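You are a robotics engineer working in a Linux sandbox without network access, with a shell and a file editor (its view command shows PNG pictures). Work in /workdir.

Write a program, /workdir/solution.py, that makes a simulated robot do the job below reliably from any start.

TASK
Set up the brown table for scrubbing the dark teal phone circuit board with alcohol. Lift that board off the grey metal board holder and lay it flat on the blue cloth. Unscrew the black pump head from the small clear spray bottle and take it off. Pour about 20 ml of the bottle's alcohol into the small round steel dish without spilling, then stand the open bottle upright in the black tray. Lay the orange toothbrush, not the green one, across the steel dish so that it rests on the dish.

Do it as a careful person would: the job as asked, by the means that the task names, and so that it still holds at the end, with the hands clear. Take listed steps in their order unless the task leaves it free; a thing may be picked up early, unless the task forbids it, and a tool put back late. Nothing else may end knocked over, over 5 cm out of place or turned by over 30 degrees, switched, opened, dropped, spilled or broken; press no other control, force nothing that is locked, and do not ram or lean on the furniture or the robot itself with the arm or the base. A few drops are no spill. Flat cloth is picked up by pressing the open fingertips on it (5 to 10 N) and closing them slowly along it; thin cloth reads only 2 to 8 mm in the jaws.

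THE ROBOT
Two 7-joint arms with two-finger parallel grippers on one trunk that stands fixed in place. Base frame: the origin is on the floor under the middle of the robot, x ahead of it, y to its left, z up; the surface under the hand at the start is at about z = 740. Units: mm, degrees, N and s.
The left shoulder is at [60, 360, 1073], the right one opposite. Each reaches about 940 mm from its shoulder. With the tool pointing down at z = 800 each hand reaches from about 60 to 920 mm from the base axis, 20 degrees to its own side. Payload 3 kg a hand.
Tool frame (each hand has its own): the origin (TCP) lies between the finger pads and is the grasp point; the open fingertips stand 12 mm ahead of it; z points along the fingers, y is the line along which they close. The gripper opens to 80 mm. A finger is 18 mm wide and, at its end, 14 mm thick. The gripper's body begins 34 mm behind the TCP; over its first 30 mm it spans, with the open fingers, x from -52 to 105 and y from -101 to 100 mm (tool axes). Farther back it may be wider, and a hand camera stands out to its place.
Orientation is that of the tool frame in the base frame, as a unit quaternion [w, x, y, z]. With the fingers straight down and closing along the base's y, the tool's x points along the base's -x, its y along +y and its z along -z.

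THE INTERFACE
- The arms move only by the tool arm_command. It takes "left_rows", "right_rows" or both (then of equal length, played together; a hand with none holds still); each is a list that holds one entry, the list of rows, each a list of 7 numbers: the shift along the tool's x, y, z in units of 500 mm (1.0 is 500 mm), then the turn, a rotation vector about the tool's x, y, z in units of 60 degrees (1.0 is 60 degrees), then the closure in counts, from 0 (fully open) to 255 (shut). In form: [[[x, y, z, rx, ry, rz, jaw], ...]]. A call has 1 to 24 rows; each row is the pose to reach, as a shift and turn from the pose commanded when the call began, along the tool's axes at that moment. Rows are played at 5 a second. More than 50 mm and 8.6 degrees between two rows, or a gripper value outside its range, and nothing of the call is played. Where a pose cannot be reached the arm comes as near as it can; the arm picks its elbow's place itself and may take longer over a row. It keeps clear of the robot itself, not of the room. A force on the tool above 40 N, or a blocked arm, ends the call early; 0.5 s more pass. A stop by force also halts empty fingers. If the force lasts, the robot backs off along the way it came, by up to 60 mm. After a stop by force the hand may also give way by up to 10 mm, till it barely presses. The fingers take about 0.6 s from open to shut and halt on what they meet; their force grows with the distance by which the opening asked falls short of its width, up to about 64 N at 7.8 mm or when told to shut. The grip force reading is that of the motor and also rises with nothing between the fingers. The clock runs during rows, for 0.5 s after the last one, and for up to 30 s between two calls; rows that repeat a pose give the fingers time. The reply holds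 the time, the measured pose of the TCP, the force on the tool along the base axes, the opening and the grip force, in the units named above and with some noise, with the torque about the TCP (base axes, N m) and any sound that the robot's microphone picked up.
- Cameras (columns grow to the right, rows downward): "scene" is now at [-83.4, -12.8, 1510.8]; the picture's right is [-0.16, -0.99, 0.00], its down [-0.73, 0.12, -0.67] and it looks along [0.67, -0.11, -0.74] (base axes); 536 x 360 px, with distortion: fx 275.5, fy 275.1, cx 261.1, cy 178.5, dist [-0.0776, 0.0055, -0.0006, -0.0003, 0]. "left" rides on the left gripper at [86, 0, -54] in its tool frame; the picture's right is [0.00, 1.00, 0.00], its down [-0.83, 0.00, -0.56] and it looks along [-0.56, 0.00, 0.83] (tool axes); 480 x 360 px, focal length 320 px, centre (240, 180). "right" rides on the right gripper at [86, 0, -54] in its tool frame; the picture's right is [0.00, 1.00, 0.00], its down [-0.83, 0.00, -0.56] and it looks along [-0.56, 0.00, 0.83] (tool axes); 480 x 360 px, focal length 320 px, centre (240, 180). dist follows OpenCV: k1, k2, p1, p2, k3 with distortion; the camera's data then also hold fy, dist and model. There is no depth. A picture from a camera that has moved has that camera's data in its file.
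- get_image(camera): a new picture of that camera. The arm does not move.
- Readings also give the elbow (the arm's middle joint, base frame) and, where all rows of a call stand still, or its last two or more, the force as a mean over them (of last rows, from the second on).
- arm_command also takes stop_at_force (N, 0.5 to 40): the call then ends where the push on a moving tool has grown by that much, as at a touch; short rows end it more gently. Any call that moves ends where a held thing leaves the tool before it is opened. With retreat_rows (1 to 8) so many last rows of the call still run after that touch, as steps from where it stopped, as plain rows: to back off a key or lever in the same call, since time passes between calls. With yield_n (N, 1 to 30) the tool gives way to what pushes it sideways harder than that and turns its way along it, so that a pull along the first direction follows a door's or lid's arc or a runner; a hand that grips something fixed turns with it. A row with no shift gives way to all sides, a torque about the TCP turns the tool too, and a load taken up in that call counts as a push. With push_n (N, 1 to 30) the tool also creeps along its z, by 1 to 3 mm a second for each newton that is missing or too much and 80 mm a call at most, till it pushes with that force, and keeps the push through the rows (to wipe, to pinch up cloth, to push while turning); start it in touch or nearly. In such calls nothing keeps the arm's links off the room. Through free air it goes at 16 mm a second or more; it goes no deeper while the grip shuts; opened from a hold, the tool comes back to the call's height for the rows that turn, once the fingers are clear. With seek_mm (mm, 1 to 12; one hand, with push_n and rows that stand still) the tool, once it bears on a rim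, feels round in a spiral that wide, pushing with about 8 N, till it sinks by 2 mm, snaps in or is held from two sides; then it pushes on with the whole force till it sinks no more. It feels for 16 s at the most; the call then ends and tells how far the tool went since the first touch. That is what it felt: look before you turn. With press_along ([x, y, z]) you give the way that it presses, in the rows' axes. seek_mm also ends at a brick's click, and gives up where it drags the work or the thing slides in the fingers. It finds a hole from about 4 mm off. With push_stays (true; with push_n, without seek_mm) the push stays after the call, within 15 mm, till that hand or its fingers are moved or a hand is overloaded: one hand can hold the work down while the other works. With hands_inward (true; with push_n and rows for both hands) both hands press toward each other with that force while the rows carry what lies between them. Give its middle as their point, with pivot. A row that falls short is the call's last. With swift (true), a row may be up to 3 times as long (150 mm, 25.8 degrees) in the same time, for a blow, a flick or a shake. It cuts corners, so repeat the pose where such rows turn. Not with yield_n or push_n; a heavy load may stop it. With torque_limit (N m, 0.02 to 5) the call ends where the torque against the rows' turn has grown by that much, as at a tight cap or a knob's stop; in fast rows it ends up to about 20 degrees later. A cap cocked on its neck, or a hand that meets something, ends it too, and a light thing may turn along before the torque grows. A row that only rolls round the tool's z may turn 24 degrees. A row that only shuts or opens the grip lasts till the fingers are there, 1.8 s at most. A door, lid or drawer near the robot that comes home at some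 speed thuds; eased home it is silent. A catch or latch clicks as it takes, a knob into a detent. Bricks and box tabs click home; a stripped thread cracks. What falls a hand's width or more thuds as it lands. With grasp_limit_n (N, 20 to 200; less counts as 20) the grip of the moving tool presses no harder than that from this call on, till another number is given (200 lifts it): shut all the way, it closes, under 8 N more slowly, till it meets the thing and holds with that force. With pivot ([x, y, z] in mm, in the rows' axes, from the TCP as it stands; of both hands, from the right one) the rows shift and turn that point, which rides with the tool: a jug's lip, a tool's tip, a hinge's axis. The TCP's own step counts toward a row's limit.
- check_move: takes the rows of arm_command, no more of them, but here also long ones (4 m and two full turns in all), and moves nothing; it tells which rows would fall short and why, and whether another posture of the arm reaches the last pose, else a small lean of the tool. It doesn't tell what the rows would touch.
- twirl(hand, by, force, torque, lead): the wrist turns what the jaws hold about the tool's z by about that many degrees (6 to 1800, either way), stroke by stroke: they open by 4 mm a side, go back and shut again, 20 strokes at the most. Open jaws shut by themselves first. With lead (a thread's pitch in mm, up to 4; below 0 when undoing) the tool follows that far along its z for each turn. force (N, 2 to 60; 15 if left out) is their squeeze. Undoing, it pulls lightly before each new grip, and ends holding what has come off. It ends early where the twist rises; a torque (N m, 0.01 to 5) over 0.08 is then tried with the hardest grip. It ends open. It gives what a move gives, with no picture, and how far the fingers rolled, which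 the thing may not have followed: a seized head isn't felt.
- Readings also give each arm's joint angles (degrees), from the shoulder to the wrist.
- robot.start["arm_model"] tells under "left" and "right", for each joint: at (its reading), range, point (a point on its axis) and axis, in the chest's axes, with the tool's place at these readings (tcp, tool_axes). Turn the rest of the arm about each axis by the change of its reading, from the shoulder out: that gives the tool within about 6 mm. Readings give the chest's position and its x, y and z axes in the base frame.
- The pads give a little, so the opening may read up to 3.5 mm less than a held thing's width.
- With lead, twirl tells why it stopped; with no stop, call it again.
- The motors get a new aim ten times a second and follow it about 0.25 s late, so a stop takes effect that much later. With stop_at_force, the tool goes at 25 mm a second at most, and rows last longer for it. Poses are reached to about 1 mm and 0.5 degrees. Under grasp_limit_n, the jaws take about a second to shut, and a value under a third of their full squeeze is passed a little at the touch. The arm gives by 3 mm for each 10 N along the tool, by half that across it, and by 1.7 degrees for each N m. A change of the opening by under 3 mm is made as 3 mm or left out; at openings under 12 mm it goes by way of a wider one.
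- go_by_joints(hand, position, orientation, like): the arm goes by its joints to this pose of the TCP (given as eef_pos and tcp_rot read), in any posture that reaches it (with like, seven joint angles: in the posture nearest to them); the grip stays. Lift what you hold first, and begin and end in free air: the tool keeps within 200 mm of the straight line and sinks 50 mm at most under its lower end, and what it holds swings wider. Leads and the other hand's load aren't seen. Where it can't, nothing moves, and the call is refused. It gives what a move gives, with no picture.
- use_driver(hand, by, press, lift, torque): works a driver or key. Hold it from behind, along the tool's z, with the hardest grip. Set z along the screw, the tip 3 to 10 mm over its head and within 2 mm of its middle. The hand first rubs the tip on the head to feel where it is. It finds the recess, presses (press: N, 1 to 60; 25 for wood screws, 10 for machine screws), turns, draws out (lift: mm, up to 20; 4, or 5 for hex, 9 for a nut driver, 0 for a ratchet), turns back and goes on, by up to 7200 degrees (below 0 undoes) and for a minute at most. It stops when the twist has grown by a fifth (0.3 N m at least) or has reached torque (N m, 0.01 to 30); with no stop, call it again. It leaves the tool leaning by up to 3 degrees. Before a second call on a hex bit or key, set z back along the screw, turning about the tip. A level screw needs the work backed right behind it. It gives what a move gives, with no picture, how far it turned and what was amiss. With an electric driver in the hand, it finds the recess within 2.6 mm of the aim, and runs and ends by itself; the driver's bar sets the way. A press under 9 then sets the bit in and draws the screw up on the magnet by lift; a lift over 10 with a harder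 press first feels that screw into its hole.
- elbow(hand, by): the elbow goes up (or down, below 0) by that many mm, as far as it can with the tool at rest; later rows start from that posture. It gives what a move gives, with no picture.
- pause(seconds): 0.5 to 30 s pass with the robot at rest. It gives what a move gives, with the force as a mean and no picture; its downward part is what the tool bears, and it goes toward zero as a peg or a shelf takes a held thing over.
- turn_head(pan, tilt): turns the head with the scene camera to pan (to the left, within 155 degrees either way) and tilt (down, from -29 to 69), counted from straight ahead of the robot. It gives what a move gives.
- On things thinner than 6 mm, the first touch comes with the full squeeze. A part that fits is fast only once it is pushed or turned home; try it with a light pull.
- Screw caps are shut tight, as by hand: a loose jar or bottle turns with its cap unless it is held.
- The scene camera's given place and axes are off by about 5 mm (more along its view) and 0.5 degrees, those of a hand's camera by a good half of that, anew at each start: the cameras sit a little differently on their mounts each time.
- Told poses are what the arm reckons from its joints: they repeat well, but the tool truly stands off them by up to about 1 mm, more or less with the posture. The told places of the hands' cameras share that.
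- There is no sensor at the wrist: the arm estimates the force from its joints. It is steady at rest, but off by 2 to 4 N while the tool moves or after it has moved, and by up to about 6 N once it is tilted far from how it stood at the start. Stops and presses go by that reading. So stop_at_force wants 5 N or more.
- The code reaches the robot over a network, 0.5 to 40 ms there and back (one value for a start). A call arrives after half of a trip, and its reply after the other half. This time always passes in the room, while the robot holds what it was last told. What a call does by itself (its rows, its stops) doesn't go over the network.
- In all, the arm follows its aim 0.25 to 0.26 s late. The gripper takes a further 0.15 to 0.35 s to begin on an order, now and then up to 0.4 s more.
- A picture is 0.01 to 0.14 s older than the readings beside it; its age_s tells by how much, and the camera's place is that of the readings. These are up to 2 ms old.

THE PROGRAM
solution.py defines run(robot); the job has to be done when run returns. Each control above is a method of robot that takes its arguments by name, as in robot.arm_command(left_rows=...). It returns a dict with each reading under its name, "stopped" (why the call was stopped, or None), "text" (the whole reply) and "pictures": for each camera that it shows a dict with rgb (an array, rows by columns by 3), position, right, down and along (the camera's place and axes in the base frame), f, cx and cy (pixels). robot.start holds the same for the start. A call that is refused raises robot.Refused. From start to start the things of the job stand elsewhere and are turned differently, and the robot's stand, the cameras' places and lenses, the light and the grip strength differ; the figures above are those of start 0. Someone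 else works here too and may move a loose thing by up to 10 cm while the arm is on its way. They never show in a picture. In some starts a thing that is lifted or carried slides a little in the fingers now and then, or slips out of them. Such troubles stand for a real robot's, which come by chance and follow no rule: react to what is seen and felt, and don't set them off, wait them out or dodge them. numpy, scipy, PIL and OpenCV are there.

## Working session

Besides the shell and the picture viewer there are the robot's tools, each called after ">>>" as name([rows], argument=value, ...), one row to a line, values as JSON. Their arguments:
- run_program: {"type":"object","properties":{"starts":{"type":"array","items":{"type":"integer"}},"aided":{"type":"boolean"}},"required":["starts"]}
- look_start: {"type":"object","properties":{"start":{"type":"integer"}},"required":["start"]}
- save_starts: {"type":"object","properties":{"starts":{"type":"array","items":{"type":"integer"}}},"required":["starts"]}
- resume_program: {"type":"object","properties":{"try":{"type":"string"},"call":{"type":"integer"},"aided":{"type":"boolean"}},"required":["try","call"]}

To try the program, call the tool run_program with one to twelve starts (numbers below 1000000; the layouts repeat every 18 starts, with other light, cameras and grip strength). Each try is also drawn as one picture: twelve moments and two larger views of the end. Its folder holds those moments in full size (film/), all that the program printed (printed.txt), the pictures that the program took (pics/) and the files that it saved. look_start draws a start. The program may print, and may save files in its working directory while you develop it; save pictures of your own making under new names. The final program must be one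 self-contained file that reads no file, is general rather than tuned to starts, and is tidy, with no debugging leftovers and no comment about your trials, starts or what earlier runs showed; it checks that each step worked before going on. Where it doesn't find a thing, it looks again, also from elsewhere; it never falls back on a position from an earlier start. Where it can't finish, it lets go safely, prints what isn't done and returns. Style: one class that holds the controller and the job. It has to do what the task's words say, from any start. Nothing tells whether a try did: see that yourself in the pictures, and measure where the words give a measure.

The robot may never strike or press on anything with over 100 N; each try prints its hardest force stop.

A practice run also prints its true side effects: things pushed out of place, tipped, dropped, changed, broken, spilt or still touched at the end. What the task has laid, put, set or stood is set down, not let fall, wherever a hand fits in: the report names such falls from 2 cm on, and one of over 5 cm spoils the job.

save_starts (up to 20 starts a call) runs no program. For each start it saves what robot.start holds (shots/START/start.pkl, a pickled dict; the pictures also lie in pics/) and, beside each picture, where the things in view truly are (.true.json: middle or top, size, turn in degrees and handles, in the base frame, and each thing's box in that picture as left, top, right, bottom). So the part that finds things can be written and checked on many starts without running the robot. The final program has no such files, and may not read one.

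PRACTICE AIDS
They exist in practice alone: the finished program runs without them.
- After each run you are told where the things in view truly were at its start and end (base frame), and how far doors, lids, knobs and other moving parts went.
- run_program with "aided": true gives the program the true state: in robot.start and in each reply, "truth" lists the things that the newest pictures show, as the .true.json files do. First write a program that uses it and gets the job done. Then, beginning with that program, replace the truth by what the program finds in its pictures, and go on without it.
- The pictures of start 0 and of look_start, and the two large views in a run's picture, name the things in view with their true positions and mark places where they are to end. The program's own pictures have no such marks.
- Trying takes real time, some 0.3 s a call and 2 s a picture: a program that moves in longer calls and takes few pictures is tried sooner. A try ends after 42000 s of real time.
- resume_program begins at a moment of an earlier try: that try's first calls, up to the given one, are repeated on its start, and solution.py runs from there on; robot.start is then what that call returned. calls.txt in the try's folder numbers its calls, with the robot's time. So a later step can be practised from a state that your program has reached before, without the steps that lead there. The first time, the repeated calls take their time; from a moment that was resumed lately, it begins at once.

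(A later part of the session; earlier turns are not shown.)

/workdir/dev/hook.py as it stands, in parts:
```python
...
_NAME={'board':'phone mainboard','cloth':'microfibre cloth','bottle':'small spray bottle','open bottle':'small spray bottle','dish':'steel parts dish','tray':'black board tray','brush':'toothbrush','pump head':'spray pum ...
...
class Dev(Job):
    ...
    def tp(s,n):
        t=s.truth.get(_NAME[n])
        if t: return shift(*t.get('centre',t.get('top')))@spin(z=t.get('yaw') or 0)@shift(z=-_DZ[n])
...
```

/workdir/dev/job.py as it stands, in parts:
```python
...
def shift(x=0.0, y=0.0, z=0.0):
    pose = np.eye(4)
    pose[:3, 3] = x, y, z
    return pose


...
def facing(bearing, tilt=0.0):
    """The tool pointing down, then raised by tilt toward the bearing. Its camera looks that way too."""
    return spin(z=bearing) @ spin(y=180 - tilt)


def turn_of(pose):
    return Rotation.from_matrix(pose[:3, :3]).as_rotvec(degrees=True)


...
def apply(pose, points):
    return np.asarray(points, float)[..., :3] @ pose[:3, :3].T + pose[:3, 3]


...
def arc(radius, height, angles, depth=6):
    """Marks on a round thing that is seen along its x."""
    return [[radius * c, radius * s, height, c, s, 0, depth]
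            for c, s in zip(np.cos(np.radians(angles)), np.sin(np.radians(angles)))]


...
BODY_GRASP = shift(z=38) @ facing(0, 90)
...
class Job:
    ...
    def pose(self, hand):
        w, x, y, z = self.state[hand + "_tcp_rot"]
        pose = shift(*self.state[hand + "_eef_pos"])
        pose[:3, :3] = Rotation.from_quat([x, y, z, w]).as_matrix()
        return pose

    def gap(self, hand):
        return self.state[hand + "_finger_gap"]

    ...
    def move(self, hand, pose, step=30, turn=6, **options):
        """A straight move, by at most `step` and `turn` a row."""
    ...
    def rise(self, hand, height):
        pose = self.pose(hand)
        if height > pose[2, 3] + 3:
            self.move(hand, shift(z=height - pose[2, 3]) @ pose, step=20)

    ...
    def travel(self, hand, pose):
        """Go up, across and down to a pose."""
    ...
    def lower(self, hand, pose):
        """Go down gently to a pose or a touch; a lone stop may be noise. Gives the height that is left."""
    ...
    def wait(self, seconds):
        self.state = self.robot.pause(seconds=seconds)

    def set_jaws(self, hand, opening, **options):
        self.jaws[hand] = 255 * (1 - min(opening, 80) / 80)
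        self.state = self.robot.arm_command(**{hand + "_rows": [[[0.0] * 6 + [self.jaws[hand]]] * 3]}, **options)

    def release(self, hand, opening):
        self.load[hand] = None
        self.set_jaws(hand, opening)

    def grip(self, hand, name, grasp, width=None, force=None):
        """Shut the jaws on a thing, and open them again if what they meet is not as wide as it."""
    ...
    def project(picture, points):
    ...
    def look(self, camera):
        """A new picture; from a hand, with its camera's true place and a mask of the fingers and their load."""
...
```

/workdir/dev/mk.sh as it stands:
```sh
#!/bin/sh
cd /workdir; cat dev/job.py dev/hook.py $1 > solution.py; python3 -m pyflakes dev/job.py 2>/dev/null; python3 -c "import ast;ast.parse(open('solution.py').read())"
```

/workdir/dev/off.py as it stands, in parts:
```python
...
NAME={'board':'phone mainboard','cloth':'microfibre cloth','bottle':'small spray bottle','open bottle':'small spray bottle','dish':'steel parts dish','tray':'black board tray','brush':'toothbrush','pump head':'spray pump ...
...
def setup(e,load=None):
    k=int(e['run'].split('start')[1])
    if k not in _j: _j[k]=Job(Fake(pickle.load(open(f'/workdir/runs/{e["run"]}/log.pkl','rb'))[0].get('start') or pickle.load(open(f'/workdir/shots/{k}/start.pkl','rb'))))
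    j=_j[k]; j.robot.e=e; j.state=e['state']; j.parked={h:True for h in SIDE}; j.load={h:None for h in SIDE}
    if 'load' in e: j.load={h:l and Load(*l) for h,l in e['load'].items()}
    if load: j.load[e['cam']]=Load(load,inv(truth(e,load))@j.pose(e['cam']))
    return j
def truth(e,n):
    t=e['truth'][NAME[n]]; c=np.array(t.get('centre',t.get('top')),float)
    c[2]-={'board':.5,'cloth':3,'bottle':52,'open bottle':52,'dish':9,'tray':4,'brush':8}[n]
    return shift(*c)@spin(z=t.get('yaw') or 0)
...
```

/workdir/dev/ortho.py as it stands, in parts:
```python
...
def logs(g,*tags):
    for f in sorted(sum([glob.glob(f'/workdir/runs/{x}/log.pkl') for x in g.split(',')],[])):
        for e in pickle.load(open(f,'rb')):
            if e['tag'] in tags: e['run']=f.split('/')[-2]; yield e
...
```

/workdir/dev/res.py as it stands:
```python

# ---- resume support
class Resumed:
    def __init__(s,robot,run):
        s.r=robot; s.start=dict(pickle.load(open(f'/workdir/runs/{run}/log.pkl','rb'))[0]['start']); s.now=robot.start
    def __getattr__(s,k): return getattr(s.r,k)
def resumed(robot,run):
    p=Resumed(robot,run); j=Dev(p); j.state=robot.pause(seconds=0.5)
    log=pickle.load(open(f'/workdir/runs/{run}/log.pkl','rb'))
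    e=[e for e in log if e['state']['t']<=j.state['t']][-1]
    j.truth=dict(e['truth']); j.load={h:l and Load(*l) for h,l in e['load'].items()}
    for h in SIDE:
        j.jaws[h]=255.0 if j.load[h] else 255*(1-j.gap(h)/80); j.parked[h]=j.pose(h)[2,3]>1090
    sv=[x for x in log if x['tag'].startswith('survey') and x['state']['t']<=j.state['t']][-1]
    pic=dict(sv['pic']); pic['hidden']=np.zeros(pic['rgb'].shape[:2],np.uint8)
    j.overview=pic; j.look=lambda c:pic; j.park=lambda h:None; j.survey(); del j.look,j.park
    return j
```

>>> run_program(starts=[9,7,12,13,14], aided=true)

```text
start 9: the program ran to its end; ended at 74 s after 48 calls; force stops 0; side effects: none; picture: runs/025_start9/film.png
truly, at the start (base frame, mm): phone mainboard middle [521.0, 246.0, 766.0], turned -90.0 degrees; microfibre cloth middle [703.0, -2.0, 743.0], its own corners [[605.0, 91.0, 743.0], [609.0, -95.0, 743.0], [795.0, -92.0, 743.0], [791.0, 93.0, 743.0]], 100% lying open; small spray bottle middle [500.0, -104.0, 792.0], turned -90.0 degrees; steel parts dish middle [427.0, 0.0, 749.0], turned -36.0 degrees; black board tray top [511.0, -405.0, 744.0], turned 35.0 degrees; toothbrush middle [333.0, -344.0, 748.0], turned 75.0 degrees; spray button middle [500.0, -104.0, 865.0], slid to -0.0 (shut 0.0, open 4.0); spray pump head middle [500.0, -104.0, 800.0], turned -90.0 degrees; cleaner lid middle [759.0, -490.0, 856.0], turned to -0.0 degrees (shut 0.0, open 105.0); right holder jaw middle [521.0, 217.0, 757.0], slid to 0.0 (shut -4.0, open 16.0); chip clamp lever middle [469.0, 229.0, 757.0], turned to 0.0 degrees (shut 0.0, open 80.0); circuit board holder middle [501.0, 246.0, 752.0], turned -90.0 degrees; board tray middle [511.0, -405.0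, 747.0], turned 35.0 degrees; left holder jaw middle [521.0, 275.0, 757.0], slid to 0.0 (shut -4.0, open 16.0); ultrasonic cleaner middle [760.0, -490.0, 796.0], turned -90.0 degrees; chip clamp slider middle [473.0, 291.0, 757.0], slid to 0.0 (shut 0.0, open 20.0)
truly, at the end (base frame, mm): phone mainboard middle [503.0, 253.0, 766.0], turned -89.0 degrees; microfibre cloth middle [703.0, -2.0, 743.0], its own corners [[605.0, 91.0, 743.0], [609.0, -95.0, 743.0], [795.0, -92.0, 743.0], [791.0, 93.0, 743.0]], 100% lying open; small spray bottle middle [500.0, -104.0, 792.0], turned -90.0 degrees; steel parts dish middle [427.0, 0.0, 749.0], turned -36.0 degrees; black board tray top [511.0, -405.0, 744.0], turned 35.0 degrees; toothbrush middle [333.0, -344.0, 748.0], turned 75.0 degrees; board tray middle [511.0, -405.0, 747.0], turned 35.0 degrees; chip clamp slider middle [473.0, 291.0, 757.0], slid to 0.0 (shut 0.0, open 20.0); holder screw knob middle [521.0, 289.0, 751.0], turned to 0.0 degrees (shut -480.0, open 1920.0); left holder jaw middle [521.0, 275.0, 757.0], slid to -0.0 (shut -4.0, open 16.0); chip clamp lever middle [469.0, 229.0, 757.0], turned to 0.0 degrees (shut 0.0, open 80.0); circuit board holder middle [501.0, 246.0, 752.0], turned -90.0 degrees; cleaner lid middle [759.0, -490.0, 856.0], turned to -0.0 degrees (shut 0.0, open 105.0); cleaner start button middle [692.0, -551.0, 780.0], slid to -0.0 (shut 0.0, open 2.0)
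truly, parts that move: spray button slides from 0 (shut) to 4 (open) mm: -0 at the start, -0 to -0 on the way, -0 at the end; cleaner lid turns from 0 (shut) to 105 (open) degrees: -0 at the start, -0 to -0 on the way, -0 at the end; right holder jaw slides from -4 (shut) to 16 (open) mm: 0 at the start, 0 to 0 on the way, -0 at the end; chip clamp lever turns from 0 (shut) to 80 (open) degrees: 0 at the start, 0 to 0 on the way, 0 at the end; left holder jaw slides from -4 (shut) to 16 (open) mm: 0 at the start, 0 to 0 on the way, -0 at the end; chip clamp slider slides from 0 (shut) to 20 (open) mm: 0 at the start, 0 to 0 on the way, 0 at the end; cleaner start button slides from 0 (shut) to 2 (open) mm: -0 at the start, -0 to -0 on the way, -0 at the end; holder screw knob turns from -480 (shut) to 1920 (open) degrees: 0 at the start, 0 to 0 on the way, 0 at the end
[26] STOP stopped in row 7 (left hand): the held thing left the tool; the commanded pose is now the measured one
Trouble: the left hand fell short: stopped in row 7 (left hand): the held thing left the tool; the commanded pose is now the measured one.
Trouble: the board slipped out of the left hand.
[36] MOVED board [-13, 5, 0]
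[65] STOP stopped in row 4 (left hand): the held thing left the tool; the commanded pose is now the measured one
Trouble: the left hand fell short: stopped in row 4 (left hand): the held thing left the tool; the commanded pose is now the measured one.
Trouble: the board slipped out of the left hand.
Not done: laying the board on the cloth; taking the pump head off; pouring the alcohol; standing the bottle in the tray; laying the toothbrush across the dish.
# t 73.7 levels None None tips None least {'boar': 0.71, 'clot': 0.83}

start 7: the program ran to its end; ended at 325 s after 176 calls; force stops 0; side effects: none; picture: runs/025_start7/film.png
truly, at the start (base frame, mm): phone mainboard middle [525.0, 300.0, 766.0], turned -90.0 degrees; microfibre cloth middle [753.0, -2.0, 743.0], its own corners [[655.0, 91.0, 743.0], [659.0, -95.0, 743.0], [845.0, -92.0, 743.0], [841.0, 93.0, 743.0]], 100% lying open; small spray bottle middle [504.0, -50.0, 792.0], turned -90.0 degrees; steel parts dish middle [640.0, 247.0, 749.0], turned 52.0 degrees; black board tray top [757.0, -193.0, 744.0], turned -90.0 degrees; toothbrush middle [595.0, -5.0, 748.0], turned 70.0 degrees; spray button middle [504.0, -50.0, 865.0], slid to -0.0 (shut 0.0, open 4.0); spray pump head middle [504.0, -50.0, 800.0], turned -90.0 degrees; right holder jaw middle [525.0, 271.0, 757.0], slid to 0.0 (shut -4.0, open 16.0); left holder jaw middle [525.0, 329.0, 757.0], slid to 0.0 (shut -4.0, open 16.0); holder screw knob middle [525.0, 343.0, 751.0], turned to 0.0 degrees (shut -480.0, open 1920.0); circuit board holder middle [505.0, 300.0, 752.0], turned -90.0 degrees; chip clamp slider middle [477.0, 345.0, 757.0], slid to 0.0 (shut 0.0, open 20.0); cotton swab middle [738.0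, 379.0, 742.0], turned -138.0 degrees; cotton swab middle [776.0, 318.0, 742.0], turned -96.0 degrees; cotton swab middle [812.0, 350.0, 742.0], turned -66.0 degrees
truly, at the end (base frame, mm): phone mainboard middle [754.0, -16.0, 747.0], turned -58.0 degrees; microfibre cloth middle [749.0, -3.0, 743.0], its own corners [[655.0, 88.0, 743.0], [656.0, -96.0, 743.0], [838.0, -89.0, 743.0], [839.0, 92.0, 743.0]], 100% lying open; small spray bottle middle [758.0, -190.0, 796.0], turned -77.0 degrees; steel parts dish middle [641.0, 248.0, 749.0], turned 54.0 degrees; black board tray top [757.0, -193.0, 744.0], turned -90.0 degrees; toothbrush middle [646.0, 256.0, 761.0], turned 45.0 degrees; chip clamp slider middle [477.0, 345.0, 757.0], slid to 0.0 (shut 0.0, open 20.0); holder screw knob middle [525.0, 343.0, 751.0], turned to 0.0 degrees (shut -480.0, open 1920.0); left holder jaw middle [525.0, 329.0, 757.0], slid to 0.0 (shut -4.0, open 16.0); circuit board holder middle [505.0, 300.0, 752.0], turned -90.0 degrees; right holder jaw middle [525.0, 271.0, 757.0], slid to -0.0 (shut -4.0, open 16.0); spray button middle [477.0, -218.0, 753.0], slid to -0.0 (shut 0.0, open 4.0)
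truly, parts that move: spray button slides from 0 (shut) to 4 (open) mm: -0 at the start, -0 to -0 on the way, -0 at the end; right holder jaw slides from -4 (shut) to 16 (open) mm: 0 at the start, 0 to 0 on the way, -0 at the end; left holder jaw slides from -4 (shut) to 16 (open) mm: 0 at the start, 0 to 0 on the way, 0 at the end; holder screw knob turns from -480 (shut) to 1920 (open) degrees: 0 at the start, 0 to 0 on the way, 0 at the end; chip clamp slider slides from 0 (shut) to 20 (open) mm: 0 at the start, 0 to 0 on the way, 0 at the end; chip clamp lever turns from 0 (shut) to 80 (open) degrees: 0 at the start, 0 to 0 on the way, 0 at the end; cleaner lid turns from 0 (shut) to 105 (open) degrees: -0 at the start, -0 to -0 on the way, -0 at the end
[46] MOVED cloth [-4, -1, 0]
[320]   brush #26 ok 0.81 at [645 268 740] err [0, 12, -13]
Done; about 20 ml are in the dish.
# t 325.0 levels 43.25 23.5 tips [94.8] least {'boar': 0.74, 'clot': 0.82, 'bott': 0.84, 'dish': 0.94, 'tray': 0.87, 'open': 0.98, 'brus': 0.81}

start 12: the program ran to its end; ended at 385 s after 241 calls; force stops 0; side effects: spray bottle tipped; picture: runs/025_start12/film.png
truly, at the start (base frame, mm): phone mainboard middle [621.0, 295.0, 766.0], turned -90.0 degrees; microfibre cloth middle [803.0, 48.0, 743.0], its own corners [[705.0, 141.0, 743.0], [709.0, -45.0, 743.0], [895.0, -42.0, 743.0], [891.0, 143.0, 743.0]], 100% lying open; small spray bottle middle [600.0, -55.0, 792.0], turned -90.0 degrees; steel parts dish middle [457.0, -22.0, 749.0], turned 136.0 degrees; black board tray top [907.0, -223.0, 744.0], turned -82.0 degrees; toothbrush middle [661.0, -187.0, 748.0], turned -21.0 degrees; chip clamp lever middle [569.0, 278.0, 757.0], turned to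 0.0 degrees (shut 0.0, open 80.0); right holder jaw middle [621.0, 266.0, 757.0], slid to 0.0 (shut -4.0, open 16.0); circuit board holder middle [601.0, 295.0, 752.0], turned -90.0 degrees; chip clamp slider middle [573.0, 340.0, 757.0], slid to 0.0 (shut 0.0, open 20.0); left holder jaw middle [621.0, 324.0, 757.0], slid to 0.0 (shut -4.0, open 16.0); holder screw knob middle [621.0, 338.0, 751.0], turned to 0.0 degrees (shut -480.0, open 1920.0); spray pump head middle [600.0, -55.0, 800.0], turned -90.0 degrees; flat precision screwdriver middle [856.0, 194.0, 746.0], turned 14.0 degrees; cleaner lid middle [859.0, -440.0, 856.0], turned to -0.0 degrees (shut 0.0, open 105.0); cross precision screwdriver middle [871.0, 240.0, 746.0], turned -6.0 degrees
truly, at the end (base frame, mm): phone mainboard middle [805.0, 33.0, 747.0], turned -29.0 degrees; microfibre cloth middle [803.0, 50.0, 743.0], its own corners [[707.0, 140.0, 743.0], [709.0, -42.0, 743.0], [888.0, -39.0, 743.0], [892.0, 145.0, 743.0]], 100% lying open; small spray bottle middle [884.0, -225.0, 763.0], turned -112.0 degrees; steel parts dish middle [457.0, -20.0, 749.0], turned 137.0 degrees; black board tray top [907.0, -223.0, 744.0], turned -82.0 degrees; toothbrush middle [458.0, -12.0, 761.0], turned 90.0 degrees; spray button middle [521.0, -296.0, 753.0], slid to -0.0 (shut 0.0, open 4.0); spray pump head middle [586.0, -296.0, 753.0], turned -90.0 degrees; left holder jaw middle [621.0, 324.0, 757.0], slid to 0.0 (shut -4.0, open 16.0)
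truly, parts that move: chip clamp lever turns from 0 (shut) to 80 (open) degrees: 0 at the start, 0 to 0 on the way, 0 at the end; right holder jaw slides from -4 (shut) to 16 (open) mm: 0 at the start, 0 to 0 on the way, -0 at the end; chip clamp slider slides from 0 (shut) to 20 (open) mm: 0 at the start, 0 to 0 on the way, 0 at the end; left holder jaw slides from -4 (shut) to 16 (open) mm: 0 at the start, 0 to 0 on the way, 0 at the end; holder screw knob turns from -480 (shut) to 1920 (open) degrees: 0 at the start, 0 to 0 on the way, 0 at the end; cleaner lid turns from 0 (shut) to 105 (open) degrees: -0 at the start, -0 to -0 on the way, -0 at the end; cleaner start button slides from 0 (shut) to 2 (open) mm: -0 at the start, -0 to -0 on the way, -0 at the end; spray button slides from 0 (shut) to 4 (open) mm: -0 at the start, -0 to -0 on the way, -0 at the end
[243] inhand bottle right off [-17, 0, 3] tilt 36
[243]   tray #18 REJ 0.43 at [ 895 -126  740] err [-12, 97, 0]
Trouble: the right hand fell short: out of reach.
[246] inhand bottle right off [-20, 0, 6] tilt 45
[246]   tray #19 REJ 0.39 at [ 786 -154  740] err [-121, 69, 0]
[247]   tray #20 REJ 0.38 at [ 890 -120  740] err [-17, 103, 0]
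[248]   tray #21 REJ 0.38 at [ 894 -123  740] err [-12, 99, 0]
[253]   tray #22 REJ 0.31 at [ 479 -428  740] err [-428, -205, 0]
[256]   tray #23 REJ 0.38 at [ 498 -210  740] err [-409, 12, 0]
[259]   tray #24 REJ 0.33 at [480  32 740] err [-426, 255, 0]
[262]   tray #25 REJ 0.51 at [483 287 740] err [-423, 511, 0]
[265]   tray #26 REJ 0.39 at [481 336 740] err [-425, 559, 0]
[272]   tray #27 REJ 0.36 at [ 694 -497  740] err [-213, -275, 0]
[276]   tray #28 REJ 0.40 at [ 723 -249  740] err [-183, -27, 0]
[278]   tray #29 REJ 0.40 at [770  40 740] err [-137, 264, 0]
[282]   tray #30 REJ 0.51 at [643 294 740] err [-263, 518, 0]
[284]   tray #31 REJ 0.37 at [711 346 740] err [-195, 569, 0]
[292]   tray #32 REJ 0.43 at [ 861 -516  740] err [-45, -293, 0]
[295]   tray #33 REJ 0.58 at [ 898 -224  740] err [-9, -2, 0]
[298]   tray #34 REJ 0.52 at [778  46 740] err [-128, 269, 0]
[301]   tray #35 REJ 0.35 at [798  73 740] err [-108, 296, 0]
Trouble: the tray was not found.
[316]   open bottle #38 ok 0.69 at [ 916 -238  744] err [32, -14, 33]
[336] MOVED brush [42, 53, 0]
[336]   brush #42 REJ 0.07 at [ 652 -184  740] err [-51, -50, 0]
Done; about 22 ml are in the dish.
# t 384.8 levels 53.25 31.25 tips [92.2] least {'boar': 0.83, 'clot': 0.83, 'bott': 0.96, 'dish': 0.84, 'tray': 0.82, 'open': 0.69, 'brus': 0.87}

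start 13: the program ran to its end; ended at 310 s after 172 calls; force stops 0; side effects: none; picture: runs/025_start13/film.png
truly, at the start (base frame, mm): phone mainboard middle [571.0, 306.0, 766.0], turned -90.0 degrees; microfibre cloth middle [753.0, 48.0, 743.0], its own corners [[655.0, 141.0, 743.0], [659.0, -45.0, 743.0], [845.0, -42.0, 743.0], [841.0, 143.0, 743.0]], 100% lying open; small spray bottle middle [550.0, -44.0, 792.0], turned -90.0 degrees; steel parts dish middle [401.0, 56.0, 749.0], turned 45.0 degrees; black board tray top [807.0, -162.0, 744.0], turned -169.0 degrees; toothbrush middle [503.0, -182.0, 748.0], turned 39.0 degrees; spray button middle [550.0, -44.0, 865.0], slid to -0.0 (shut 0.0, open 4.0); spray pump head middle [550.0, -44.0, 800.0], turned -90.0 degrees; right holder jaw middle [571.0, 277.0, 757.0], slid to 0.0 (shut -4.0, open 16.0); left holder jaw middle [571.0, 335.0, 757.0], slid to 0.0 (shut -4.0, open 16.0); circuit board holder middle [551.0, 306.0, 752.0], turned -90.0 degrees; holder screw knob middle [571.0, 349.0, 751.0], turned to 0.0 degrees (shut -480.0, open 1920.0); chip clamp slider middle [523.0, 351.0, 757.0], slid to 0.0 (shut 0.0, open 20.0); flat precision screwdriver middle [806.0, 194.0, 746.0], turned 14.0 degrees; cross precision screwdriver middle [821.0, 240.0, 746.0], turned -6.0 degrees; board tray middle [807.0, -162.0, 747.0], turned -169.0 degrees
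truly, at the end (base frame, mm): phone mainboard middle [755.0, 46.0, 747.0], turned -58.0 degrees; microfibre cloth middle [751.0, 49.0, 743.0], its own corners [[656.0, 139.0, 743.0], [658.0, -45.0, 743.0], [840.0, -38.0, 743.0], [840.0, 144.0, 743.0]], 99% lying open; small spray bottle middle [809.0, -157.0, 796.0], turned -93.0 degrees; steel parts dish middle [401.0, 56.0, 749.0], turned 46.0 degrees; black board tray top [807.0, -162.0, 744.0], turned -169.0 degrees; toothbrush middle [403.0, 66.0, 761.0], turned 90.0 degrees; holder screw knob middle [571.0, 349.0, 751.0], turned to -0.0 degrees (shut -480.0, open 1920.0); left holder jaw middle [571.0, 335.0, 757.0], slid to -0.0 (shut -4.0, open 16.0); circuit board holder middle [551.0, 306.0, 752.0], turned -90.0 degrees; right holder jaw middle [571.0, 277.0, 757.0], slid to 0.0 (shut -4.0, open 16.0); spray button middle [578.0, -277.0, 753.0], slid to -0.0 (shut 0.0, open 4.0)
truly, parts that move: spray button slides from 0 (shut) to 4 (open) mm: -0 at the start, -0 to -0 on the way, -0 at the end; right holder jaw slides from -4 (shut) to 16 (open) mm: 0 at the start, 0 to 0 on the way, 0 at the end; left holder jaw slides from -4 (shut) to 16 (open) mm: 0 at the start, 0 to 0 on the way, -0 at the end; holder screw knob turns from -480 (shut) to 1920 (open) degrees: 0 at the start, 0 to 0 on the way, -0 at the end; chip clamp slider slides from 0 (shut) to 20 (open) mm: 0 at the start, 0 to 0 on the way, 0 at the end; cleaner lid turns from 0 (shut) to 105 (open) degrees: -0 at the start, -0 to -0 on the way, -0 at the end; chip clamp lever turns from 0 (shut) to 80 (open) degrees: 0 at the start, 0 to 0 on the way, 0 at the end
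[192] inhand bottle left off [1, 0, -6] tilt 55
[232] inhand bottle right off [1, -1, -7] tilt 0
[245] inhand bottle right off [0, 1, -4] tilt 0
Done; about 23 ml are in the dish.
# t 310.3 levels 58.625 35.625 tips [90.3] least {'boar': 0.69, 'clot': 0.82, 'bott': 0.95, 'dish': 0.86, 'tray': 0.75, 'open': 0.96, 'brus': 0.8}

start 14: the program ran to its end; ended at 319 s after 177 calls; force stops 0; side effects: none; picture: runs/025_start14/film.png
truly, at the start (base frame, mm): phone mainboard middle [571.0, 300.0, 766.0], turned -90.0 degrees; microfibre cloth middle [753.0, 48.0, 743.0], its own corners [[655.0, 141.0, 743.0], [659.0, -45.0, 743.0], [845.0, -42.0, 743.0], [841.0, 144.0, 743.0]], 100% lying open; small spray bottle middle [550.0, -50.0, 792.0], turned -90.0 degrees; steel parts dish middle [401.0, 268.0, 749.0], turned -106.0 degrees; black board tray top [858.0, -182.0, 744.0], turned 22.0 degrees; toothbrush middle [661.0, -272.0, 748.0], turned -106.0 degrees; spray button middle [550.0, -50.0, 865.0], slid to -0.0 (shut 0.0, open 4.0); spray pump head middle [550.0, -50.0, 800.0], turned -90.0 degrees; right holder jaw middle [571.0, 271.0, 757.0], slid to 0.0 (shut -4.0, open 16.0); left holder jaw middle [571.0, 329.0, 757.0], slid to 0.0 (shut -4.0, open 16.0); circuit board holder middle [551.0, 300.0, 752.0], turned -90.0 degrees; holder screw knob middle [571.0, 343.0, 751.0], turned to 0.0 degrees (shut -480.0, open 1920.0); cleaner lid middle [809.0, -440.0, 856.0], turned to -0.0 degrees (shut 0.0, open 105.0); board tray middle [858.0, -182.0, 747.0], turned 22.0 degrees; flat precision screwdriver middle [806.0, 194.0, 746.0], turned 14.0 degrees; cross precision screwdriver middle [821.0, 240.0, 746.0], turned -6.0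 degrees
truly, at the end (base frame, mm): phone mainboard middle [756.0, 44.0, 747.0], turned -59.0 degrees; microfibre cloth middle [752.0, 49.0, 743.0], its own corners [[657.0, 139.0, 743.0], [658.0, -44.0, 743.0], [840.0, -39.0, 743.0], [841.0, 143.0, 743.0]], 100% lying open; small spray bottle middle [860.0, -177.0, 796.0], turned -116.0 degrees; steel parts dish middle [401.0, 268.0, 749.0], turned -107.0 degrees; black board tray top [858.0, -182.0, 744.0], turned 22.0 degrees; toothbrush middle [402.0, 257.0, 761.0], turned -90.0 degrees; holder screw knob middle [571.0, 343.0, 751.0], turned to 0.0 degrees (shut -480.0, open 1920.0); left holder jaw middle [571.0, 329.0, 757.0], slid to 0.0 (shut -4.0, open 16.0); circuit board holder middle [551.0, 300.0, 752.0], turned -90.0 degrees; right holder jaw middle [571.0, 271.0, 757.0], slid to 0.0 (shut -4.0, open 16.0)
truly, parts that move: spray button slides from 0 (shut) to 4 (open) mm: -0 at the start, -0 to -0 on the way, -0 at the end; right holder jaw slides from -4 (shut) to 16 (open) mm: 0 at the start, 0 to 0 on the way, 0 at the end; left holder jaw slides from -4 (shut) to 16 (open) mm: 0 at the start, 0 to 0 on the way, 0 at the end; holder screw knob turns from -480 (shut) to 1920 (open) degrees: 0 at the start, 0 to 0 on the way, 0 at the end; cleaner lid turns from 0 (shut) to 105 (open) degrees: -0 at the start, -0 to -0 on the way, -0 at the end; chip clamp slider slides from 0 (shut) to 20 (open) mm: 0 at the start, 0 to 0 on the way, 0 at the end; chip clamp lever turns from 0 (shut) to 80 (open) degrees: 0 at the start, 0 to 0 on the way, 0 at the end; cleaner start button slides from 0 (shut) to 2 (open) mm: -0 at the start, -0 to -0 on the way, -0 at the end
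[78] inhand bottle right off [0, 1, -15] tilt 0
[236] inhand bottle right off [1, -1, 0] tilt 1
[249]   tray #18 REJ 0.53 at [ 855 -171  740] err [-3, 10, 0]
[314]   brush #27 ok 0.79 at [400 275 740] err [-1, 19, -13]
Done; about 24 ml are in the dish.
# t 319.4 levels 56.0 32.0 tips [91.6] least {'boar': 0.81, 'clot': 0.74, 'bott': 0.82, 'dish': 0.94, 'tray': 0.65, 'open': 0.99, 'brus': 0.79}
```

```bash
cd /workdir && grep -n -A22 "pass_right\|read_level" runs/025_start12/trace.txt | sed -n '/^[0-9]*.\[22[0-9]/,$p' | cut -d']' -f1-9 | cut -c1-130 | head -24; cat > /tmp/a.py <<'E'
exec(open('/workdir/dev/off.py').read())
L=pickle.load(open('/workdir/runs/025_start12/log.pkl','rb'))
for i in (16,17,18,19,20,25,33,36,37,38):
    e=L[i]; t=e['truth'][NAME['bottle']]; print(i,e['tag'],e['state']['t'],t['centre'],t.get('tilt'),e['state']['right_finger_gap'],e['state']['right_gripper_force'])
S=pickle.load(open('/workdir/runs/025_start12/states.pkl','rb'))
print([(s['t'],s['right_finger_gap']) for s in S if 215<s['t']<246])
ims=[cv2.resize(L[i]['pic']['rgb'],(400,300)) for i in (17,18,19,33,37,38)]
cv2.imwrite('/tmp/o.png',np.vstack([np.hstack(ims[:3]),np.hstack(ims[3:])])[...,::-1])
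S=pickle.load(open('/workdir/runs/025_start9/states.pkl','rb'))
print([(s['t'],int(s['left_eef_pos'][2]),s['left_finger_gap'],s['left_gripper_force']) for s in S if 20<s['t']<40 or s['t']>58])
E
python3 /tmp/a.py
```

```text
100:[220]     r pass_right [560 -30 923] e0.5/0.3 j[ 23  15   8 126  37  26 -80] g56.2 
101:[226]     l pass_right [584 107 885] e0.6/0.3 j[ -15   42   21  111   75   81 -150] g64.4 
102-[227]     r travel [560 -30 923] e0.4/0.3 j[ 23  15   9 126  39  25 -81] g36.7 
103:[228]     l read_level [586 117 931] e0.9/0.4 j[  -7   23   18  119   66   63 -136] g64.4 
104:[230] look 16 left read_level: L[586 117 931] R[560 -29 923]
105-[230]   foot [-0.3  1.2] true [-2.  -0.3  0. ]
106-[230]   level 31.0
107:[231]     l read_level [586 117 923] e0.4/0.3 j[  -7   24   18  119   65   62 -136] g64.4 
108:[232] look 17 left read_level: L[585 117 923] R[560 -29 923]
109-[232]   foot [-0.3  1.2] true [-2.  -0.3  0. ]
110-[232]   level 31.5
111-[234]     l rise [ 585  117 1000] e1.0/0.0 j[  -8   15   19  119   64   67 -129] g64.4 
112-[235]     l park [586 250 999] e0.4/0.2 j[ -17   14   12  119   56   79 -134] g64.4 
113-[242]     r travel [ 858 -374  923] e1.9/0.6 j[ -5  59  -1  49  28  72 -95] g36.7 
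114-[243]     r travel [ 858 -374  915] e6.9/0.4 j[ -5  59  -1  50  28  71 -96] g36.7 
115-[243] inhand bottle right off [-17, 0, 3] tilt 36
116-[243] look 18 right locate:tray L[ 389  490 1100] R[ 858 -376  922]
117-[243]   tray #18 REJ 0.43 at [ 895 -126  740] err [-12, 97, 0]
118-[244]     r travel [ 861 -375  915] e8.3/0.5 j[ -5  60  -1  49  28  70 -96] g36.7 
119-[245]     r rise [ 860 -374  916] e1.3/0.5 j[ -5  60  -2  49  28  71 -95] g36.7 
120-[246]     r travel [ 858 -373  916] e0.4/0.2 j[ -5  59  -1  50  28  70 -95] g36.7 
121-[246] inhand bottle right off [-20, 0, 6] tilt 45
122-[246] look 19 right locate:tray L[ 390  490 1100] R[ 859 -374  916]
123-[246]   tray #19 REJ 0.39 at [ 786 -154  740] err [-121, 69, 0]
16 read_level: 230.0 [560.0, -28.0, 899.0] 0 36.7 37.7
17 read_level: 232.3 [560.0, -28.0, 899.0] 0 36.7 37.4
18 locate:tray 243.3 [862.0, -360.0, 903.0] 36 36.7 37.2
19 locate:tray 245.9 [862.0, -355.0, 900.0] 45 36.7 37.0
20 locate:tray 246.8 [864.0, -356.0, 899.0] 45 36.7 36.7
25 locate:tray 262.3 [426.0, 95.0, 901.0] 48 36.7 37.1
33 locate:tray 294.6 [711.0, -262.0, 901.0] 48 36.7 37.4
36 locate:tray 305.8 [767.0, -270.0, 902.0] 48 36.7 36.8
37 approach:tray 309.9 [896.0, -234.0, 841.0] 49 36.7 36.4
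38 stand_bottle: 316.4 [884.0, -225.0, 763.0] 90 52.6 0.0
[(217.3, 56.2), (219.9, 56.2), (222.0, 36.7), (223.5, 36.7), (226.1, 36.7), (226.8, 36.7), (228.5, 36.7), (230.0, 36.7), (230.8, 36.7), (232.3, 36.7), (233.6, 36.7), (235.2, 36.7), (238.5, 36.7), (242.5, 36.7), (243.3, 36.7), (244.2, 36.7), (245.2, 36.7), (245.9, 36.7)]
[(20.2, 773, 64.1, 0.2), (22.9, 773, 49.3, 16.1), (24.4, 798, 49.3, 16.6), (26.2, 907, 46.5, 0.1), (27.7, 907, 22.7, 0.0), (28.7, 939, 5.3, 0.0), (30.8, 939, 0.0, 20.0), (32.4, 939, 16.0, 0.1), (34.0, 998, 16.0, 0.1), (36.5, 1099, 16.0, 0.1), (39.2, 1000, 16.0, 0.0), (39.9, 987, 16.0, 0.1), (59.8, 773, 63.8, 0.0), (62.0, 773, 49.6, 17.0), (63.6, 798, 49.6, 16.6), (64.7, 857, 43.7, 0.1), (66.2, 857, 22.7, 0.0), (67.1, 884, 5.0, 0.1), (68.2, 939, 0.0, 21.0), (69.7, 939, 16.0, 0.0), (71.4, 997, 16.0, 0.1), (73.7, 1099, 16.0, 0.2)]
```

View /tmp/o.png

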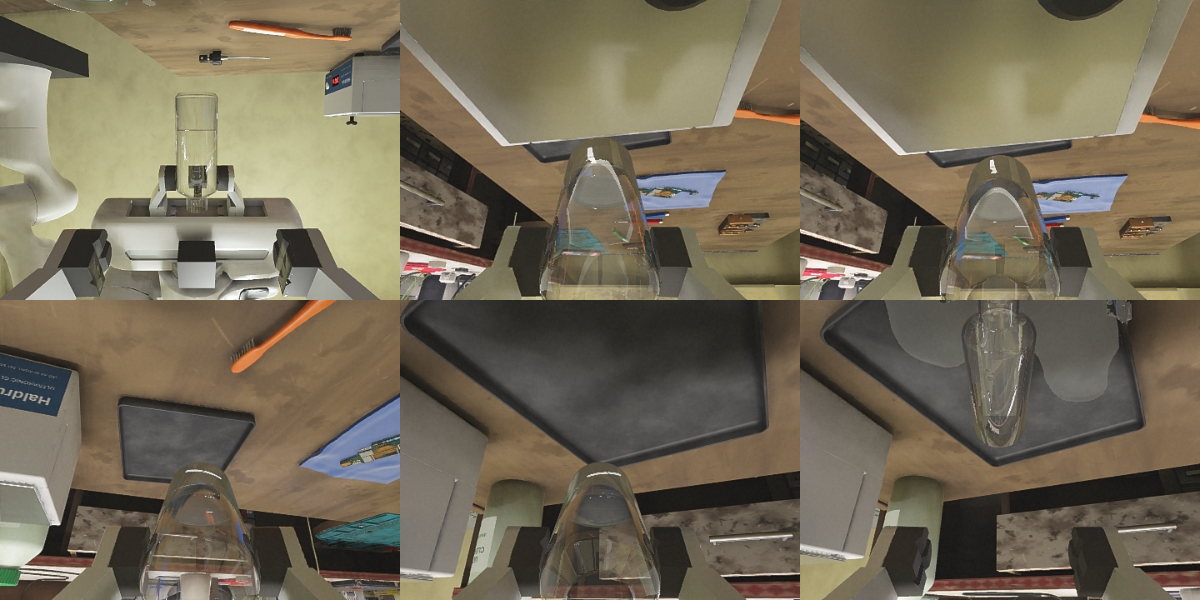

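```bash
cd /workdir && cat > /tmp/a.py <<'E'
exec(open('/workdir/dev/off.py').read())
L=pickle.load(open('/workdir/runs/025_start9/log.pkl','rb'))
print([(i,e['tag'],e['truth'][NAME['board']]['centre'],e['truth'][NAME['board']].get('tilt')) for i,e in enumerate(L)])
print(L[1]['truth'][NAME['board']]); print([ (k,v.get('size')) for k,v in L[2]['truth'].items() if 'holder' in k])
K=pickle.load(open('/workdir/runs/025_start13/log.pkl','rb'))
print([(i,e['tag']) for i,e in enumerate(K[:8])])
ims=[x['pic']['rgb'] for x in (L[2],L[-1],K[3],K[5])]
cv2.imwrite('/tmp/o.png',np.vstack([np.hstack(ims[:2]),np.hstack(ims[2:])])[...,::-1])
E
python3 /tmp/a.py
```

```text
[(0, 'survey:', [521.0, 246.0, 766.0], 1), (1, 'locate:board', [521.0, 246.0, 766.0], 1), (2, 'approach:board', [521.0, 246.0, 766.0], 1), (3, 'survey:', [508.0, 251.0, 766.0], 1), (4, 'locate:board', [508.0, 251.0, 766.0], 1), (5, 'locate:cloth', [508.0, 251.0, 766.0], 1), (6, 'locate:board', [508.0, 251.0, 766.0], 1), (7, 'approach:board', [508.0, 251.0, 766.0], 1)]
{'name': 'phone mainboard', 'centre': [521.0, 246.0, 766.0], 'size': [118.0, 50.0, 3.0], 'yaw': -90.0, 'tilt': 1, 'foot_top_z': [763.0, 769.0]}
[('holder screw knob', None), ('left holder jaw', None), ('circuit board holder', [136.0, 93.0, 24.0]), ('right holder jaw', None)]
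[(0, 'survey:'), (1, 'locate:board'), (2, 'approach:board'), (3, 'locate:cloth'), (4, 'approach:cloth'), (5, 'locate:board'), (6, 'locate:cloth'), (7, 'survey:')]
```

View /tmp/o.png

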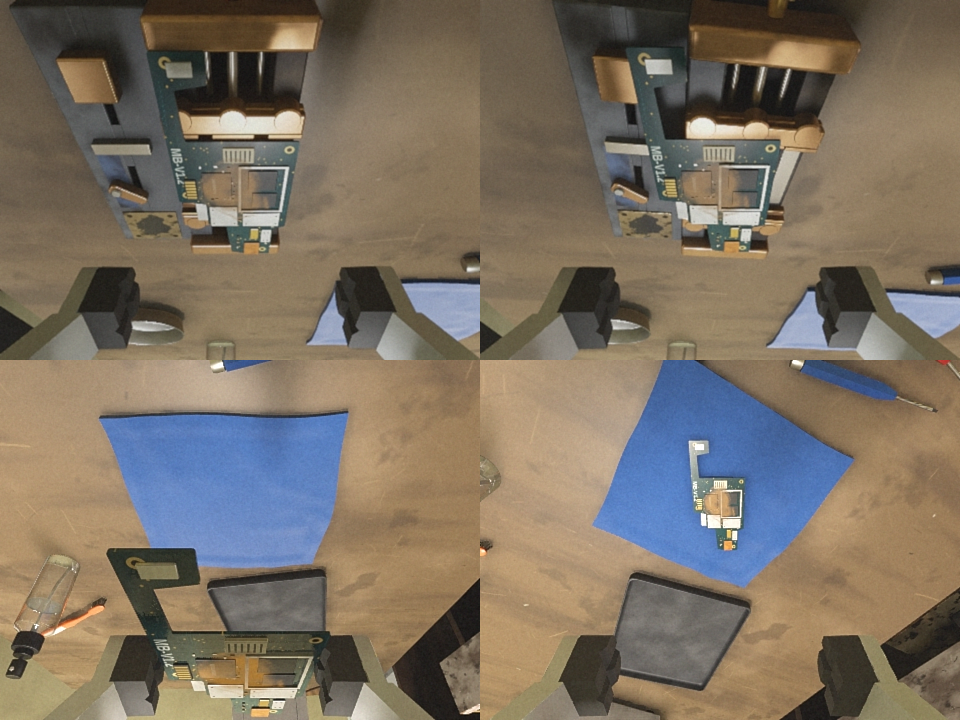

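```bash
cd /workdir && sed -n 8,20p runs/025_start9/calls.txt | tr '\n' ';'; cat > dev/x_board.py <<'E'
exec(open('/workdir/dev/res.py').read())
def run(robot):
    j=resumed(robot,'025_start9'); j.known['board']=j.tp('board')
    def off():
        j.look('left'); t=j.truth[_NAME['board']]; return np.round(apply(inv(j.pose('left')),t['centre'])[2],1),t['tilt']
    def trial(depth,x,z=None):
        j.set_jaws('left',60); j.look('left'); b=j.tp('board')
        if z is not None: b[2,3]=z
        g=min([b@shift(x,0,-depth)@facing(t,15 if z is None else 0)@shift(z=-12) for t in(0,180)],key=lambda g:norm(turn_of(inv(j.pose('left'))@g)))
        j.travel('left',shift(z=14)@g); left=j.lower('left',g); g=j.pose('left')
        try:
            j.grip('left','board',inv(j.tp('board'))@g); out=[off()]
            j.move('left',shift(z=25)@g,step=6); out.append(off())
            j.rise('left',g[2,3]+90); out.append(off())
            print(depth,x,'left',round(left,1),'gap',j.gap('left'),[(float(a),b) for a,b in out])
            return g
        except RuntimeError as e:
            print(depth,x,round(left,1),e); j.wait(2); j.load['left']=None; j.set_jaws('left',60); j.rise('left',830)
    for depth,x in ((3,-5),(3,-5),(8,-2),(12,-2)):
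        g=trial(depth,x)
        if g is not None:
            j.move('left',shift(z=10)@g); j.lower('left',g); j.release('left',60); j.rise('left',830)
    g=trial(3,-5)
    spot=shift(110,0,-23)@g; j.travel('left',shift(z=15)@spot); j.lower('left',spot); j.release('left',60); j.rise('left',830)
    j.look('left'); print(j.truth[_NAME['board']])
    for d in (-0.5,1.5): 
        g=trial(d,-5,740.)
        if g is not None:
            j.move('left',shift(z=10)@g); j.lower('left',g); j.release('left',60); j.rise('left',830)
E
dev/mk.sh dev/x_board.py; grep -n "look 2" runs/025_start9/trace.txt
```

```text
8 10.8 s get_image;9 15.4 s arm_command;10 17.5 s arm_command;11 17.5 s get_image;12 18.5 s arm_command;13 20.2 s arm_command;14 22.9 s arm_command;15 24.4 s arm_command;16 26.2 s arm_command;17 27.7 s pause;18 28.7 s arm_command;19 30.8 s arm_command;20 32.4 s arm_command;7:[18] look 2 left approach:board L[522 255 823] R[ 389 -490 1100]
```

>>> resume_program(try="025_start9", call=11, aided=true)

```text
start 9: the program ran to its end; ended at 134 s after 105 calls; force stops 0; side effects: none; picture: runs/026_start9/film.png
truly, at the start (base frame, mm): phone mainboard middle [521.0, 246.0, 766.0], turned -90.0 degrees; microfibre cloth middle [703.0, -2.0, 743.0], its own corners [[605.0, 91.0, 743.0], [609.0, -95.0, 743.0], [795.0, -92.0, 743.0], [791.0, 93.0, 743.0]], 100% lying open; small spray bottle middle [500.0, -104.0, 792.0], turned -90.0 degrees; steel parts dish middle [427.0, 0.0, 749.0], turned -36.0 degrees; black board tray top [511.0, -405.0, 744.0], turned 35.0 degrees; toothbrush middle [333.0, -344.0, 748.0], turned 75.0 degrees; spray button middle [500.0, -104.0, 865.0], slid to -0.0 (shut 0.0, open 4.0); spray pump head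 middle [500.0, -104.0, 800.0], turned -90.0 degrees; cleaner lid middle [759.0, -490.0, 856.0], turned to -0.0 degrees (shut 0.0, open 105.0); right holder jaw middle [521.0, 217.0, 757.0], slid to 0.0 (shut -4.0, open 16.0); chip clamp lever middle [469.0, 229.0, 757.0], turned to 0.0 degrees (shut 0.0, open 80.0); circuit board holder middle [501.0, 246.0, 752.0], turned -90.0 degrees; board tray middle [511.0, -405.0, 747.0], turned 35.0 degrees; left holder jaw middle [521.0, 275.0, 757.0], slid to 0.0 (shut -4.0, open 16.0); ultrasonic cleaner middle [760.0, -490.0, 796.0], turned -90.0 degrees; chip clamp slider middle [473.0, 291.0, 757.0], slid to 0.0 (shut 0.0, open 20.0)
truly, at the end (base frame, mm): phone mainboard middle [595.0, 255.0, 742.0], turned -107.0 degrees; microfibre cloth middle [703.0, -2.0, 743.0], its own corners [[605.0, 91.0, 743.0], [609.0, -95.0, 743.0], [795.0, -92.0, 743.0], [791.0, 93.0, 743.0]], 100% lying open; small spray bottle middle [500.0, -104.0, 792.0], turned -90.0 degrees; steel parts dish middle [427.0, 0.0, 749.0], turned -36.0 degrees; black board tray top [511.0, -405.0, 744.0], turned 35.0 degrees; toothbrush middle [333.0, -344.0, 748.0], turned 75.0 degrees; left holder jaw middle [521.0, 275.0, 757.0], slid to 0.0 (shut -4.0, open 16.0); holder screw knob middle [521.0, 289.0, 751.0], turned to -0.0 degrees (shut -480.0, open 1920.0); right holder jaw middle [521.0, 217.0, 757.0], slid to -0.0 (shut -4.0, open 16.0); circuit board holder middle [501.0, 246.0, 752.0], turned -90.0 degrees; chip clamp slider middle [473.0, 291.0, 757.0], slid to 0.0 (shut 0.0, open 20.0); chip clamp lever middle [469.0, 229.0, 757.0], turned to 0.0 degrees (shut 0.0, open 80.0); cross precision screwdriver middle [771.0, 190.0, 746.0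], turned -6.0 degrees; flat precision screwdriver middle [756.0, 144.0, 746.0], turned 14.0 degrees; mobile phone middle [760.0, 520.0, 746.0], turned -78.0 degrees; higher capacity phone battery middle [638.0, 620.0, 742.0], turned -121.0 degrees
truly, parts that move: spray button slides from 0 (shut) to 4 (open) mm: -0 at the start, -0 to -0 on the way, -0 at the end; cleaner lid turns from 0 (shut) to 105 (open) degrees: -0 at the start, -0 to -0 on the way, -0 at the end; right holder jaw slides from -4 (shut) to 16 (open) mm: 0 at the start, 0 to 0 on the way, -0 at the end; chip clamp lever turns from 0 (shut) to 80 (open) degrees: 0 at the start, 0 to 0 on the way, 0 at the end; left holder jaw slides from -4 (shut) to 16 (open) mm: 0 at the start, 0 to 0 on the way, 0 at the end; chip clamp slider slides from 0 (shut) to 20 (open) mm: 0 at the start, 0 to 0 on the way, 0 at the end; cleaner start button slides from 0 (shut) to 2 (open) mm: -0 at the start, -0 to -0 on the way, -0 at the end; holder screw knob turns from -480 (shut) to 1920 (open) degrees: 0 at the start, 0 to 0 on the way, -0 at the end
[29] STOP stopped in row 4 (left hand): the held thing left the tool; the commanded pose is now the measured one
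3 -5 0.4 the left hand fell short: stopped in row 4 (left hand): the held thing left the tool; the commanded pose is now the measured one
[44] STOP stopped in row 4 (left hand): the held thing left the tool; the commanded pose is now the measured one
3 -5 0.8 the left hand fell short: stopped in row 4 (left hand): the held thing left the tool; the commanded pose is now the measured one
8 -2 left 1.5 gap 48.7 [(5.6, 7), (5.2, 7), (5.7, 7)]
12 -2 left 5.1 gap 48.7 [(5.5, 7), (5.9, 7), (5.1, 7)]
3 -5 left -0.2 gap 48.7 [(10.0, 7), (9.3, 7), (10.0, 7)]
{'name': 'phone mainboard', 'centre': [596.0, 256.0, 742.0], 'size': [118.0, 50.0, 3.0], 'yaw': -107.0, 'tilt': 0, 'foot_top_z': [740.0, 743.0]}
-0.5 -5 left -0.2 gap 49.3 [(10.3, 0), (11.1, 0), (11.4, 0)]
1.5 -5 left 2.3 gap 49.0 [(10.8, 0), (11.2, 0), (11.3, 2)]
```

```bash
cd /workdir && cat > /tmp/a.py <<'E'
exec(open('/workdir/dev/off.py').read())
ims=[]
for e in list(logs('025_start13,025_start14,025_start7','locate:dish','tip_bottle:')):
    if e['cam']!='left': continue
    j=setup(e); p=j.look('left'); im=p['rgb'].copy(); B=j.pose('left')@inv(BODY_GRASP)
    t=e['truth'][NAME['bottle']]; d=apply(inv(B),t['centre'])-[0,0,52]
    u,v=j.project(p,apply(B@shift(z=d[2]),np.array(arc(19,2,range(0,360,15)))))
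    for a,b in zip(u,v): cv2.circle(im,(int(a),int(b)),1,(255,0,0),-1)
    cv2.putText(im,str(np.round(d)),(5,20),0,.5,(255,255,0)); ims.append(cv2.resize(im,(400,300)))
cv2.imwrite('/tmp/o.png',np.vstack([np.hstack(ims[0::2]),np.hstack(ims[1::2])])[...,::-1])
E
python3 /tmp/a.py
```

```text
(no output)
```

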